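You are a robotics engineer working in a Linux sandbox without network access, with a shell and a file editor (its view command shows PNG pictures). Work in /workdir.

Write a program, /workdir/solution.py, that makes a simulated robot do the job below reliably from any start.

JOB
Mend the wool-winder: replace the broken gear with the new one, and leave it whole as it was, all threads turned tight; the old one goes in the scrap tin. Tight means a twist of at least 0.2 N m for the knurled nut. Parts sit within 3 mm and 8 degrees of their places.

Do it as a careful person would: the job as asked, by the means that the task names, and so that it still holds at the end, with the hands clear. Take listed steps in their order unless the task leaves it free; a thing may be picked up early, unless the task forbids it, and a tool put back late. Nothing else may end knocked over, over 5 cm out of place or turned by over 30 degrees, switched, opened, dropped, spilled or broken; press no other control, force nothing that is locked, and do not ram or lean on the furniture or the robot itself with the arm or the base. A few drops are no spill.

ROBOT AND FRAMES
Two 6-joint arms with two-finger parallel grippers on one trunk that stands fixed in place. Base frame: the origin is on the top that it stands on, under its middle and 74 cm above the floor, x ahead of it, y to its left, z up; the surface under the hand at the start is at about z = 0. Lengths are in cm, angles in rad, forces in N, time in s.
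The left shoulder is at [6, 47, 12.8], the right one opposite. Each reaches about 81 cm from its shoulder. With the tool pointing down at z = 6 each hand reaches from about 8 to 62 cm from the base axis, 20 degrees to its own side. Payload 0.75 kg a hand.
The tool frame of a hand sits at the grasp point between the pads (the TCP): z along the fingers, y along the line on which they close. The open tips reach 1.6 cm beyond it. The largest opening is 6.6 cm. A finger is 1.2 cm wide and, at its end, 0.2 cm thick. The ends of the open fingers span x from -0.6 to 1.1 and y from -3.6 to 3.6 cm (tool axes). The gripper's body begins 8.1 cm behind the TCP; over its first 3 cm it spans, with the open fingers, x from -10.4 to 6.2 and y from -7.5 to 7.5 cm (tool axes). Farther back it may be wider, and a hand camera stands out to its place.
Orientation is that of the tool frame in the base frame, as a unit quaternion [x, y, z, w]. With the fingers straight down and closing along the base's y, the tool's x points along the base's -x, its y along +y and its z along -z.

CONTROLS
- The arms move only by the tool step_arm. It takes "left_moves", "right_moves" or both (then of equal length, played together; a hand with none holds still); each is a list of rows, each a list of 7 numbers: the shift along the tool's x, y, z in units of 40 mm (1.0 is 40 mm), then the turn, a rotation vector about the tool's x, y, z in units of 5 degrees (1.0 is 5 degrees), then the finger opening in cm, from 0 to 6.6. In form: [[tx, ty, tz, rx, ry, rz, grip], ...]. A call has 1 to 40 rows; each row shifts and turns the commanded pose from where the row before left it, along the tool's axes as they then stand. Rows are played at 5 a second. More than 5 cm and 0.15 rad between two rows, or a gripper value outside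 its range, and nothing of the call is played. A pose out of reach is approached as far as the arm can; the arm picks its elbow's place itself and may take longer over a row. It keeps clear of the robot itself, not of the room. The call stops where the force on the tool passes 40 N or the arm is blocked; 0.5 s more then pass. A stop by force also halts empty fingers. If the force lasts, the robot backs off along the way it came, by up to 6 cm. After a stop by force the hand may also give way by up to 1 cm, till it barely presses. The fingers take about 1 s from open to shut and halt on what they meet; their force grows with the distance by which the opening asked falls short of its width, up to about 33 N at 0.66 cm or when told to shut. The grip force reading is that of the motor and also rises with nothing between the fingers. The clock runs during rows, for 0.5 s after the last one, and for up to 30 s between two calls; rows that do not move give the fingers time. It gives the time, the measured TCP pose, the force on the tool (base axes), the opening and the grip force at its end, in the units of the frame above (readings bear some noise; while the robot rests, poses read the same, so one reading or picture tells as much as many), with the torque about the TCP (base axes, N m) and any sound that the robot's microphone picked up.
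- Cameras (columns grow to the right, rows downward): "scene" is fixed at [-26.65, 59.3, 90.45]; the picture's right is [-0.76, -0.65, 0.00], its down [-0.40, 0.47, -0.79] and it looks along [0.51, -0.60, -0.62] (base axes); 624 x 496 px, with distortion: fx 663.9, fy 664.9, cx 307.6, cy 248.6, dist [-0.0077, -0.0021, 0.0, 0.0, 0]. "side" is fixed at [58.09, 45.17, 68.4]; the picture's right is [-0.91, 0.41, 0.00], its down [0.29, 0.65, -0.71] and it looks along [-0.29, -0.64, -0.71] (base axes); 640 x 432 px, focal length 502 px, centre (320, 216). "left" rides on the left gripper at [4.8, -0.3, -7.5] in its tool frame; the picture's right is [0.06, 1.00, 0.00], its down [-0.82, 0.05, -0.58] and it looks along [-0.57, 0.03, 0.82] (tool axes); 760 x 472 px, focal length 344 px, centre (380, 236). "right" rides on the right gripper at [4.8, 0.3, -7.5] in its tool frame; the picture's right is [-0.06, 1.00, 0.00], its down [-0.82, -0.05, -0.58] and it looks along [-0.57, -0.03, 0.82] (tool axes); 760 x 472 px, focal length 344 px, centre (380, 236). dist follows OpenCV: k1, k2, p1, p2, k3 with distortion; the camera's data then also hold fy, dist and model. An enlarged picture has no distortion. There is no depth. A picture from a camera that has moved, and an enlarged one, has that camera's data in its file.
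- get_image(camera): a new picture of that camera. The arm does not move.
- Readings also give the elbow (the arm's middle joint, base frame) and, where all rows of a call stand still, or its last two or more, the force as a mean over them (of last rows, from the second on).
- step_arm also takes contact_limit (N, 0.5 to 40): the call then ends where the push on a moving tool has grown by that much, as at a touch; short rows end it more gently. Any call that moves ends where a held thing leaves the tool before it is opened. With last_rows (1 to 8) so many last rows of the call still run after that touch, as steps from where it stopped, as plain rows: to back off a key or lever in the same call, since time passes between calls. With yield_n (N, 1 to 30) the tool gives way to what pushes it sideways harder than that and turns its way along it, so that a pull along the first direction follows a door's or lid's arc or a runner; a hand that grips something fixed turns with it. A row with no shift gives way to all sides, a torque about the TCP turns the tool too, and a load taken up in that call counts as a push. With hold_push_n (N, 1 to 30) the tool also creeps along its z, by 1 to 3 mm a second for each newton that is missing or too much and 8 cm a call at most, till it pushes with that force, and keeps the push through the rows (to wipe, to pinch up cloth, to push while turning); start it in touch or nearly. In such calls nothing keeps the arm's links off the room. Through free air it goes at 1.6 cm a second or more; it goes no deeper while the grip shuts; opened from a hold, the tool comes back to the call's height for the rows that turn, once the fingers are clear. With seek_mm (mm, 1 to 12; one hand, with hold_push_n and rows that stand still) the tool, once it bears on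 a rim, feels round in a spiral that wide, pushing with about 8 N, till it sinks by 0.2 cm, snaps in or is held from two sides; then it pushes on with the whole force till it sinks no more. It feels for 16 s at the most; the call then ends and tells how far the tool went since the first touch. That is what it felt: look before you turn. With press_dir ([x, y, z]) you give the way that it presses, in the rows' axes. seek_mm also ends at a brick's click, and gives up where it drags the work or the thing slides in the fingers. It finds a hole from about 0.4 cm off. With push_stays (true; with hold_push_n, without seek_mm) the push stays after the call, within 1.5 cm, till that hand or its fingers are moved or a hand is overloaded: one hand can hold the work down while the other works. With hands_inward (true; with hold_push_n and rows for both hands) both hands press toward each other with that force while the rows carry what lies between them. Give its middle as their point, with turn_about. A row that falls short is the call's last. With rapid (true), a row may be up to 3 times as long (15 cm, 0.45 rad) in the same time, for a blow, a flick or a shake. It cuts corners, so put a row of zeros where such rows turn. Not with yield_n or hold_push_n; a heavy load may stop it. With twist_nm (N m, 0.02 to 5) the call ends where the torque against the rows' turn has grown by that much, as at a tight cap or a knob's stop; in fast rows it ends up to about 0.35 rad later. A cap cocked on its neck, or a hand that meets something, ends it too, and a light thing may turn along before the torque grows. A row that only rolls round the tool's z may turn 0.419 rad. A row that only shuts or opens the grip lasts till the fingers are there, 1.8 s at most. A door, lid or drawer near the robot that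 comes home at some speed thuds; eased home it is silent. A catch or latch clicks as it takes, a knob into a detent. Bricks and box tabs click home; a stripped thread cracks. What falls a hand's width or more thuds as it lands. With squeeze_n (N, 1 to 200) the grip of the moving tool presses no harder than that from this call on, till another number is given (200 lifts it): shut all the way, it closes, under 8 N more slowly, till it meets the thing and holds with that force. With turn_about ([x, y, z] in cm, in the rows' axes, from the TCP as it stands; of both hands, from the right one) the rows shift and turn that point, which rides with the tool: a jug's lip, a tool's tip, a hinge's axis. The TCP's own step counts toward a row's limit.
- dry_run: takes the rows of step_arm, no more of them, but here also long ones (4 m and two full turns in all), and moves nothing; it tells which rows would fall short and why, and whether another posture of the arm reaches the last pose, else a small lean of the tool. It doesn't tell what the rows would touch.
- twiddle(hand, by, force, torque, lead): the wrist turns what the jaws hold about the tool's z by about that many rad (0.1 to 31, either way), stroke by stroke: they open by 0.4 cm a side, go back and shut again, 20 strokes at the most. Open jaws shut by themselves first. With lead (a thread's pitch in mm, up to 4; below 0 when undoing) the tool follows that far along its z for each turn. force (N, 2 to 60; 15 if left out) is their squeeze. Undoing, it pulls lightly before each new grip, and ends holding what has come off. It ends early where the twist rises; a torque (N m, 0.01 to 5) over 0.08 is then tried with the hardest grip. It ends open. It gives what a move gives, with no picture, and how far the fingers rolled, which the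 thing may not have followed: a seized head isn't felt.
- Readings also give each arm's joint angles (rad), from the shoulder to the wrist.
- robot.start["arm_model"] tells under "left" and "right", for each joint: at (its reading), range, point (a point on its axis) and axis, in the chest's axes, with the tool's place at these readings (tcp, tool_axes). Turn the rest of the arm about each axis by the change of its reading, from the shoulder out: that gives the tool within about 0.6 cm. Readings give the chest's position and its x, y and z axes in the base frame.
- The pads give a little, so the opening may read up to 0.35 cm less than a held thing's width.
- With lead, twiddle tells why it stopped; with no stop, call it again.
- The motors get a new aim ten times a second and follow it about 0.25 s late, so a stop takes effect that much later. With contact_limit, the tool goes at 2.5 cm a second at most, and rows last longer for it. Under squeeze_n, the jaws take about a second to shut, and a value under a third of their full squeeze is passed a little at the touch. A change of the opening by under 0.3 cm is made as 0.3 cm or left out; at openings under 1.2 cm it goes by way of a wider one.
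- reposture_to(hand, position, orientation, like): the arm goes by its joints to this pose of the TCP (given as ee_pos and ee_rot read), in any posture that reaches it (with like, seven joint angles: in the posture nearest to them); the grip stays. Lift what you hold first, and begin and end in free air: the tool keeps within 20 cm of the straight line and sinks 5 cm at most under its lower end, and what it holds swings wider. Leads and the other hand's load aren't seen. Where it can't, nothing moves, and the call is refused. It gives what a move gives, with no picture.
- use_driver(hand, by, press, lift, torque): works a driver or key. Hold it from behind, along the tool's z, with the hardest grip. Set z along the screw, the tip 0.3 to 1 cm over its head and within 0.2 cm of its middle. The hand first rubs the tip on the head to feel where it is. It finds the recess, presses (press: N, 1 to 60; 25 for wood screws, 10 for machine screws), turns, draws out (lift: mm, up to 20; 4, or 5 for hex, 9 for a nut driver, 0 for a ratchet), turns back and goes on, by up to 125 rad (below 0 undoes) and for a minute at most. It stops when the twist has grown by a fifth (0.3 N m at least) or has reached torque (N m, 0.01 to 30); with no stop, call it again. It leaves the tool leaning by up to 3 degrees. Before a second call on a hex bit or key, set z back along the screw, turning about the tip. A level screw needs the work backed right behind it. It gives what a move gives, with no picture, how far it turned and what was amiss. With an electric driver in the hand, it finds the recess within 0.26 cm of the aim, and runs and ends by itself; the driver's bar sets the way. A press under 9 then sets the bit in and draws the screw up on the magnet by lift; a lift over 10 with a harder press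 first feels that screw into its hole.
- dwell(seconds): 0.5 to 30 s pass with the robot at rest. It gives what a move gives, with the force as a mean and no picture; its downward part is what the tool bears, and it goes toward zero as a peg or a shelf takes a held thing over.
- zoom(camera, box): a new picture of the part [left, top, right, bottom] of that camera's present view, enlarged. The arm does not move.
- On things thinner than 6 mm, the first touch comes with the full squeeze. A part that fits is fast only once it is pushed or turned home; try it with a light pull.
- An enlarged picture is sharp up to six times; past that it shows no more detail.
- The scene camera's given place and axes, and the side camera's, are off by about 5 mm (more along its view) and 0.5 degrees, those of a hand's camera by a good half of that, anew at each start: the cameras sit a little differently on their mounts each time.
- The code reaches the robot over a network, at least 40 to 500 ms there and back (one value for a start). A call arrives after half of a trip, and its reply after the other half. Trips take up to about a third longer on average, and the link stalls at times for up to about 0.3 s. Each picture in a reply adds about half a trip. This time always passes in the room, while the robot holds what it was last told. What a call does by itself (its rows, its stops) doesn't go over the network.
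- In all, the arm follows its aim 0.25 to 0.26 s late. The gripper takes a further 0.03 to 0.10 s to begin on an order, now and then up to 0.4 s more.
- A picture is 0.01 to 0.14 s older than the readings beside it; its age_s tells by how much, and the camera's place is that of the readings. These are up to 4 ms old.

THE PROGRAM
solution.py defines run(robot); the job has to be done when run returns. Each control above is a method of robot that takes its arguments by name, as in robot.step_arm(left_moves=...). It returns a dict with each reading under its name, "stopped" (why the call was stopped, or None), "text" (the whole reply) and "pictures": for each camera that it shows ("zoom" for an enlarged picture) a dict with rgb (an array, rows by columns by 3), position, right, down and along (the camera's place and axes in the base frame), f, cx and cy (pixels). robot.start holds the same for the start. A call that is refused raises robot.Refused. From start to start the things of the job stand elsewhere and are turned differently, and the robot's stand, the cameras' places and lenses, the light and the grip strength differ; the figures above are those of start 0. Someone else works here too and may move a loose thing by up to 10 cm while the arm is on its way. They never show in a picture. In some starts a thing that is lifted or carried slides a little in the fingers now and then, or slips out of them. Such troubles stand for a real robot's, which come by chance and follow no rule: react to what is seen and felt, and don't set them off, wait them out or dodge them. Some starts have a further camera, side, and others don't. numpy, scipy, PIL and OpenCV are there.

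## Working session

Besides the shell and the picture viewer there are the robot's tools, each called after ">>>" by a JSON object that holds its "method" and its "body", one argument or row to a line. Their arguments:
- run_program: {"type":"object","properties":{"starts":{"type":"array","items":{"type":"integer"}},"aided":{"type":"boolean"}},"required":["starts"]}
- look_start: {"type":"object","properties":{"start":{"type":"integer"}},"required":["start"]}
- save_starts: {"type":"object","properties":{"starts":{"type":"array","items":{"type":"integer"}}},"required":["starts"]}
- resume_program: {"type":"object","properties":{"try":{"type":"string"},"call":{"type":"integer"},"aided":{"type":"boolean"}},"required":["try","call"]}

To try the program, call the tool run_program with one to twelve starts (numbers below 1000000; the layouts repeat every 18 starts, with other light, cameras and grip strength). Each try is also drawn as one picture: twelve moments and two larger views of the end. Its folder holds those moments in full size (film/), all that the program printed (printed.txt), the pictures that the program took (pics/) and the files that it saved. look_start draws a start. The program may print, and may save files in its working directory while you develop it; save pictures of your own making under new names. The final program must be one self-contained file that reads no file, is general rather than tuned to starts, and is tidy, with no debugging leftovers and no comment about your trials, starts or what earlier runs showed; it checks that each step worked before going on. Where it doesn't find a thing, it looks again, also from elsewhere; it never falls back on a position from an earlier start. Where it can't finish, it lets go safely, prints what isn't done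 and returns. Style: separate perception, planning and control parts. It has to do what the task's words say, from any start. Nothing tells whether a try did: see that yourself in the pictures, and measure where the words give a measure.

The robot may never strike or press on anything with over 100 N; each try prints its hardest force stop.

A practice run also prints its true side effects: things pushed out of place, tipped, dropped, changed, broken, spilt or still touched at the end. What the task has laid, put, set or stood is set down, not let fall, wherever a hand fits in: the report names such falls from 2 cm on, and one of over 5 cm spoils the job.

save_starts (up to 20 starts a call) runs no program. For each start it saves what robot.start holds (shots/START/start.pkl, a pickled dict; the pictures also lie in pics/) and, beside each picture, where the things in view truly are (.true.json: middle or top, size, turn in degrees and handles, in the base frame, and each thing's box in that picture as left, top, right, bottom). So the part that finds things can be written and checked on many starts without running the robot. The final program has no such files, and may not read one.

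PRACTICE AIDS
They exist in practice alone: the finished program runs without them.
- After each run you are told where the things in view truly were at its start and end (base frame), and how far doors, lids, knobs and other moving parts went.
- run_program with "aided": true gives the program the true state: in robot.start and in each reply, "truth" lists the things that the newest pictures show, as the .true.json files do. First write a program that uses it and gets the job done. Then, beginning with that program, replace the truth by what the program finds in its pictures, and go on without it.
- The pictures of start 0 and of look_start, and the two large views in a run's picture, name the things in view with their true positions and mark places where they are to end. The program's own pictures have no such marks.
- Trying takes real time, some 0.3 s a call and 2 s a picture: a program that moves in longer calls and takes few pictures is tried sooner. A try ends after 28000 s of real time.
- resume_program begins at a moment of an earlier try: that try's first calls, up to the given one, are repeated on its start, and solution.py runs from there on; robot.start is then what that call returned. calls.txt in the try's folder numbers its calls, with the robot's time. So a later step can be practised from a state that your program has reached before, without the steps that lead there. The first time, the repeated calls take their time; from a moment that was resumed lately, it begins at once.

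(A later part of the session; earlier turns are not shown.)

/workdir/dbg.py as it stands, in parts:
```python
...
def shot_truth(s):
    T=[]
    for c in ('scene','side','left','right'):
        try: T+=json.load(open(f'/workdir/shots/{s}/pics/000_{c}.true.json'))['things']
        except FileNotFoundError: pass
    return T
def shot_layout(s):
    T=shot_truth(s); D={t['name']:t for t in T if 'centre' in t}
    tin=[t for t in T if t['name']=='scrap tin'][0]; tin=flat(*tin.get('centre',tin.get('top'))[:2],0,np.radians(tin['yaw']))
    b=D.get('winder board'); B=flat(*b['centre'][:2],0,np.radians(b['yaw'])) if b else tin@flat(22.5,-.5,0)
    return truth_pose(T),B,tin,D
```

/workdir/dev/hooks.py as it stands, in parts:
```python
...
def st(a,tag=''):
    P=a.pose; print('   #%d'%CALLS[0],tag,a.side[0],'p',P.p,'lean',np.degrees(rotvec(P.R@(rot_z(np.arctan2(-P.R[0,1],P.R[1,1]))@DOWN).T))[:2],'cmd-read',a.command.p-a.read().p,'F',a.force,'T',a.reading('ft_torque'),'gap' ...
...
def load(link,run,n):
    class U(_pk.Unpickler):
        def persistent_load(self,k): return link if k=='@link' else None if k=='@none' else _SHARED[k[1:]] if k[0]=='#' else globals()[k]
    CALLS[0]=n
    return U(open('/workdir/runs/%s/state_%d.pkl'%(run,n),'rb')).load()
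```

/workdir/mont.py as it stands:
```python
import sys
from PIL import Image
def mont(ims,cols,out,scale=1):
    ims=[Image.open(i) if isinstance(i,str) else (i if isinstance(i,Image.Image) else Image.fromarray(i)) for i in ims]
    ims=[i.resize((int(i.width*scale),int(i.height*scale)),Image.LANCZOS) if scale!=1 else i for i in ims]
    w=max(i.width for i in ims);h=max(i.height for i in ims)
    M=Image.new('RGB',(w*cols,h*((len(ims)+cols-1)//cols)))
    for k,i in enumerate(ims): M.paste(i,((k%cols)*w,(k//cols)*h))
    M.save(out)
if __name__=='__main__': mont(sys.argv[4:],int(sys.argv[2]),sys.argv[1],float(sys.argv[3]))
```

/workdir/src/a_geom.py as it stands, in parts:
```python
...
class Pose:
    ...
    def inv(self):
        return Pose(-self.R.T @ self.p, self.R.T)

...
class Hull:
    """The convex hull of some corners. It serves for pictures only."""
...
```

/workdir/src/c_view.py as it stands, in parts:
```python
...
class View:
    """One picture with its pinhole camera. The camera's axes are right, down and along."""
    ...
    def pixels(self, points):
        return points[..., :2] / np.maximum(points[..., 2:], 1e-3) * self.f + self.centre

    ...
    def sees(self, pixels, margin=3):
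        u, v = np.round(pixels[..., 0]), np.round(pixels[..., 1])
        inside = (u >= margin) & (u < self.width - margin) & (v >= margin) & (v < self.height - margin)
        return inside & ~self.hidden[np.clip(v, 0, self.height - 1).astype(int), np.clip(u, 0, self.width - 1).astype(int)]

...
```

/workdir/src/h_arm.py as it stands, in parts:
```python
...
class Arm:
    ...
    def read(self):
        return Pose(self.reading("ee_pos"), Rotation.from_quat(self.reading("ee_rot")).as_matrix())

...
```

View /workdir/v/a.png

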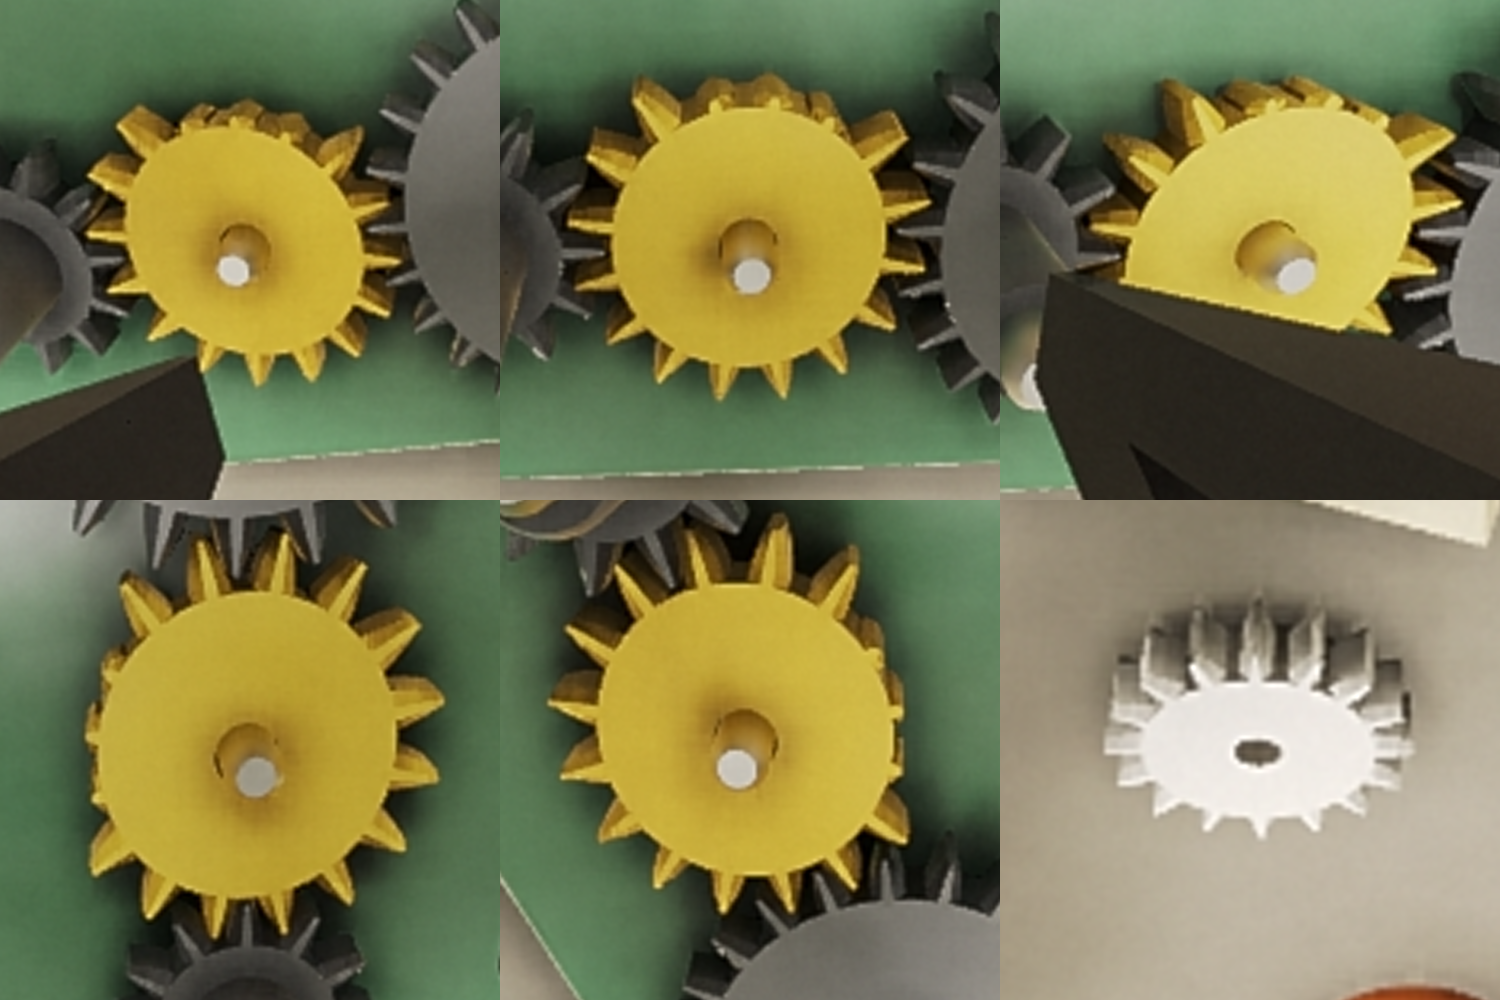

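```bash
cd /workdir
grep -h '^   #' runs/0{09,1*}_*/printed.txt runs/009*/printed.txt 2>/dev/null| grep -E 'step_arm|twiddle' | sed 's/^ *#[0-9]* //; s/[0-9.-]\+/N/g' | sort | uniq -c | sort -rn | cut -c1-330 | head -20
python3 - <<'E'
exec(open('dbg.py').read())
for s in range(18):
    W,B,tin,D=shot_layout(s)
    f=lambda n: (B.inv()(D[n]['centre'])[:2].round(1).tolist(),round(D[n]['yaw']-np.degrees(B.yaw))) if n in D else None
    print(s,'B',B.p[:2],round(np.degrees(B.yaw)),'W',f('winder base'),'gear',f('new gear'),'leaf',f('winder leaflet'),'tin',B.inv()(tin.p)[:2],round(np.degrees(tin.yaw-B.yaw)),'crank',round(D['push-on crank']['yaw']-np.degrees(W.yaw)))
print(set(t['name'] for s in range(18) for t in shot_truth(s)))
D=pickle.load(open('runs/017_start12/log.pkl','rb')); print(D['log'][20]['r']['text'])
E
tail -12 runs/017_start12/printed.txt | cut -c1-600
```

```text
     10 step_arm {} | stopped in row N (left hand): the force on the tool passed its limit at N N (the readings are from after the stop); the commanded pose is now the measured one | 
      8 step_arm {} | stopped in row N (right hand): the force on the tool passed its limit at N N (the readings are from after the stop); the commanded pose is now the measured one | 
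      5 step_arm {} | None | heard: pop
      3 step_arm {} | None | right hand out of reach, approached as far as the arm can: row N (row N: joint N at its end (N is at the shoulder); short by N cm and N rad)
      3 step_arm {} | None | left hand out of reach, approached as far as the arm can: row N (row N: joint N at its end (N is at the shoulder); short by N cm and N rad)
      1 twiddled l p [N  N  N] lean [N  N] cmdNread [N N N] F [N N  N] T [N, N, N] gap N N
      1 twiddle {'hand': 'left', 'by': N, 'force': N, 'lead': N} | the arm has no room for the strokes | fingers rolled: N / strokes: N / stopped: the arm has no room for the strokes
      1 step_arm {} | None | left hand out of reach, approached as far as the arm can: row N (row N: the arm is stretched; short by N cm and N rad)
0 B [43.3 -8.5] -87 W ([2.8, -9.3], -4) gear ([23.4, -12.8], 56) leaf ([0.0, 15.8], 0) tin [-22.51   0.48] 0 crank 0
1 B [ 43.97 -15.98] -86 W ([2.7, -15.1], -3) gear ([23.5, -10.6], 102) leaf None tin [-22.5   0.5] 0 crank 0
2 B [ 46.8 -10. ] -90 W ([-11.9, -16.5], -9) gear ([20.9, -6.8], -26) leaf ([0.0, 15.9], 0) tin [-22.5   0.5] 0 crank 0
3 B [41.19  0.79] -89 W ([-18.2, -14.7], 4) gear ([12.6, -9.8], -53) leaf None tin [-22.5   0.5] 0 crank 0
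4 B [46.1 -8.6] -91 W ([3.5, -17.0], -8) gear ([22.5, -17.0], 0) leaf ([0.0, 15.9], 0) tin [-22.51   0.51] 0 crank 0
5 B [ 46.8 -10. ] -90 W ([2.8, -12.8], 16) gear ([7.4, -26.9], 211) leaf None tin [-22.5   0.5] 0 crank 0
6 B [ 46.5 -16.9] -91 W ([-12.5, -16.9], -5) gear ([13.3, -14.8], 52) leaf ([0.0, 15.9], 0) tin [-22.51   0.61] 0 crank 1
7 B [ 46.4 -12.4] -91 W ([0.3, -15.9], -3) gear ([3.9, -3.9], 88) leaf ([-0.1, 15.9], 0) tin [-22.51   0.31] 0 crank 0
8 B [ 46.7 -14.7] -90 W ([-15.3, -17.0], -4) gear ([8.4, -16.5], -73) leaf None tin [-22.5   0.4] 0 crank 0
9 B [44.7 -7.2] -93 W ([-4.1, -15.5], 14) gear ([16.6, -17.4], 120) leaf ([-0.0, 15.9], 0) tin [-22.45   0.43] 0 crank 0
10 B [ 46.8 -15. ] -90 W ([-14.5, -16.5], -5) gear ([10.3, -13.6], 133) leaf None tin [-22.5   0.5] 0 crank 0
11 B [44.9 -4.8] -90 W ([1.9, -18.7], 2) gear ([6.2, -7.5], -77) leaf ([-0.1, 15.9], 0) tin [-22.5   0.4] 0 crank 1
12 B [45.3 -3.7] -88 W ([-1.0, -15.4], 4) gear ([20.5, -8.6], 218) leaf ([0.1, 15.9], 0) tin [-22.49   0.59] 0 crank 0
13 B [44.9 -4.2] -88 W ([-3.5, -15.4], 9) gear ([17.7, -7.3], 89) leaf ([0.1, 15.9], 0) tin [-22.49   0.59] 0 crank 0
14 B [ 45.9 -14.6] -91 W ([-11.1, -14.5], -2) gear ([21.8, -20.7], 97) leaf ([-0.2, 15.9], 0) tin [-22.51   0.31] 0 crank 0
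15 B [41.8  2.3] -90 W ([2.3, -18.7], -2) gear ([0.3, -5.3], -85) leaf ([-0.1, 15.9], 0) tin [-22.5   0.4] 0 crank 0
16 B [44.9 -5.8] -93 W ([1.4, -9.7], 9) gear ([23.4, -23.6], -43) leaf ([0.2, 15.8], 0) tin [-22.46   0.63] 0 crank 0
17 B [45.4 -6.1] -92 W ([2.1, -15.7], -6) gear ([22.5, -12.5], -53) leaf ([-0.2, 15.9], 0) tin [-22.52   0.31] 0 crank 0
{'winder base', 'new gear', 'knurled nut', 'yarn guide', 'winder board', 'winder leaflet', 'push-on crank', 'large gear', 'small t-shirt', 'salon towel', 'bridge plate', 'scrap tin', 'push-on turntable', 'broken gear', 'small gear', 'winding cone', 'folded t-shirt'}
time: 276.8
left_ee_pos: [28.38, 7.82, 6.96]
left_ee_rot: [0.953, -0.303, 0.02, 0.009]
left_contact_force: [-0.2, -1.4, -0.8]
left_ft_torque: [0.17, 0.23, -0.1]
left_finger_gap: 2.48
left_grasp_force: 33.5
left_joint angles: [1.058, 0.379, 0.0, 1.587, -0.016, 1.133, -2.695]
left_elbow: [14.18, 32.51, 38.51]
right_ee_pos: [30.43, -36.03, 20.62]
right_ee_rot: [-0.531, 0.847, 0.026, 0.009]
right_contact_force: [8.5, 4.7, 1.7]
right_ft_torque: [0.19, -0.26, -0.03]
right_finger_gap: 6.58
right_grasp_force: 0.0
right_joint angles: [0.38, -0.304, 0.0, 1.962, 0.054, 1.477, -0.745]
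right_elbow: [2.89, -48.2, 43.19]
left joints allow a turn about the tool's z of: [0.349, -5.76]
chest position: [0.0, 0.01, 12.8]
chest axes: [[1.0, 0.0, 0.0], [0.0, 1.0, 0.0], [0.0, 0.0, 1.0]]
stops so far: 1, the hardest at 48 N
== checkpoint 357 
   #373 bridge r p [29.88 -3.15  5.7 ] lean [-0.28 -0.03] cmd-read [-0.07 -0.18 -0.42] F [3.7 6.8 0.2] T [-0.03, 0.28, 0.01] gap 3.15 33.1
== checkpoint 374 
   up 0.5 [ 3.3  9.2 -5.8] [(array([30.1, -3.4,  5.2]), -84.0, 0), (array([29.4,  3.9,  5.3]), -87.0, 0), (array([30.4, -6.4,  5.3]), -84.0, 0), (array([30.1, -3.2,  3.5]), -84.0, 0)]
   up 1.2 [ 3.9 11.7 -8.5] [(array([30.1, -3.4,  5.3]), -84.0, 0), (array([29.4,  3.9,  5.3]), -87.0, 0), (array([30.4, -6.4,  5.3]), -84.0, 0), (array([30.1, -3.2,  3.5]), -84.0, 0)]
   up 2 [-0.8  3.6 -9.6] [(array([30.2, -3.4,  6.4]), -84.0, 0), (array([29.4,  3.8,  5.3]), -87.0, 0), (array([30.4, -6.4,  5.3]), -84.0, 0), (array([30.1, -3.2,  3.5]), -84.0, 0)]
   up 3.2 [ 3.5  8.5 -4.3] [(array([30.5, -3.5,  7.9]), -85.0, 0), (array([29.3,  3.9,  5.3]), -86.0, 0), (array([30.4, -6.4,  5.3]), -85.0, 0), (array([30.1, -3.2,  3.5]), -84.0, 0)]
   up 4.5 [ 2.   1.2 -7.6] [(array([30.2, -3.4,  9. ]), -84.0, 0), (array([29.3,  3.9,  5.3]), -86.0, 0), (array([30.4, -6.4,  5.3]), -85.0, 0), (array([30.1, -3.2,  3.5]), -84.0, 0)]
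   #389 parked r p [40.42 -4.85  3.12] lean [ 0.41 -0.26] cmd-read [-0.62 -0.49 -3.3 ] F [-10.8 -14.4  10.3] T [0.18, -0.18, 0.0] gap 3.15 33.2
   TRUE large gear [29.3, 3.9, 5.3] y-86.0 t0; small gear [30.4, -6.4, 5.3] y-85.0 t0; new gear [37.5, -24.5, 1.5] y130.0 t0; bridge plate [40.3, -4.9, 1.8] y-91.0 t21; broken gear [30.0, -2.1, 3.3] y-72.0 t0
== checkpoint 395 
== checkpoint 410 
```

```bash
cd /workdir && python3 - <<'E'
exec(open('dbg.py').read())
ims=[]
for s in range(18):
    W,B,tin,D=shot_layout(s); st=pickle.load(open(f'shots/{s}/start.pkl','rb'))
    for c in ('left','side','scene'):
        if c not in st['pictures']: continue
        v=View(st['pictures'][c]); p=v.given.inv()(tin([0,0,2.3])); px=v.pixels(p)
        if p[2]>0 and v.sees(px,30) and (c=='left' or s%4==0):
            k=250/(16*v.f[0]/p[2]); M=np.array([[k,0,125-px[0]*k],[0,k,125-px[1]*k]])
            ims.append(cv2.warpAffine(v.rgb.astype('uint8'),M,(250,250),flags=cv2.INTER_CUBIC))
print(len(ims)); mont(ims[:18],6,'v/a.png')
E
grep -h -E 'touch|hold ' runs/014_start12/printed.txt | cut -c1-200
```

```text
27
   #45 touch l p [29.15  4.95 10.25] lean [-30.26  -3.24] cmd-read [ 0.02  0.04 -1.12] F [-4.5  6.8  7.1] T [0.21, 0.22, -0.14] gap 0.0 25.4
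   #46 hold l p [29.3   4.64 10.23] lean [-31.55  -3.98] cmd-read [-0.13  0.35 -2.3 ] F [ 0.2  4.5 21. ] T [0.29, 0.35, -0.19] gap 0.0 25.2
   #96 touch r p [29.52 -2.01  7.89] lean [ 33.07 -15.87] cmd-read [0. 0. 0.] F [-3.9 -2.4  3.2] T [-0.78, -0.51, -0.43] gap 0.0 0.0
   #97 hold r p [29.7  -1.71  8.05] lean [ 34.13 -16.68] cmd-read [-0.18 -0.3  -1.36] F [-1.2  0.  11.6] T [-1.2, -0.15, -0.23] gap 0.0 0.1
```

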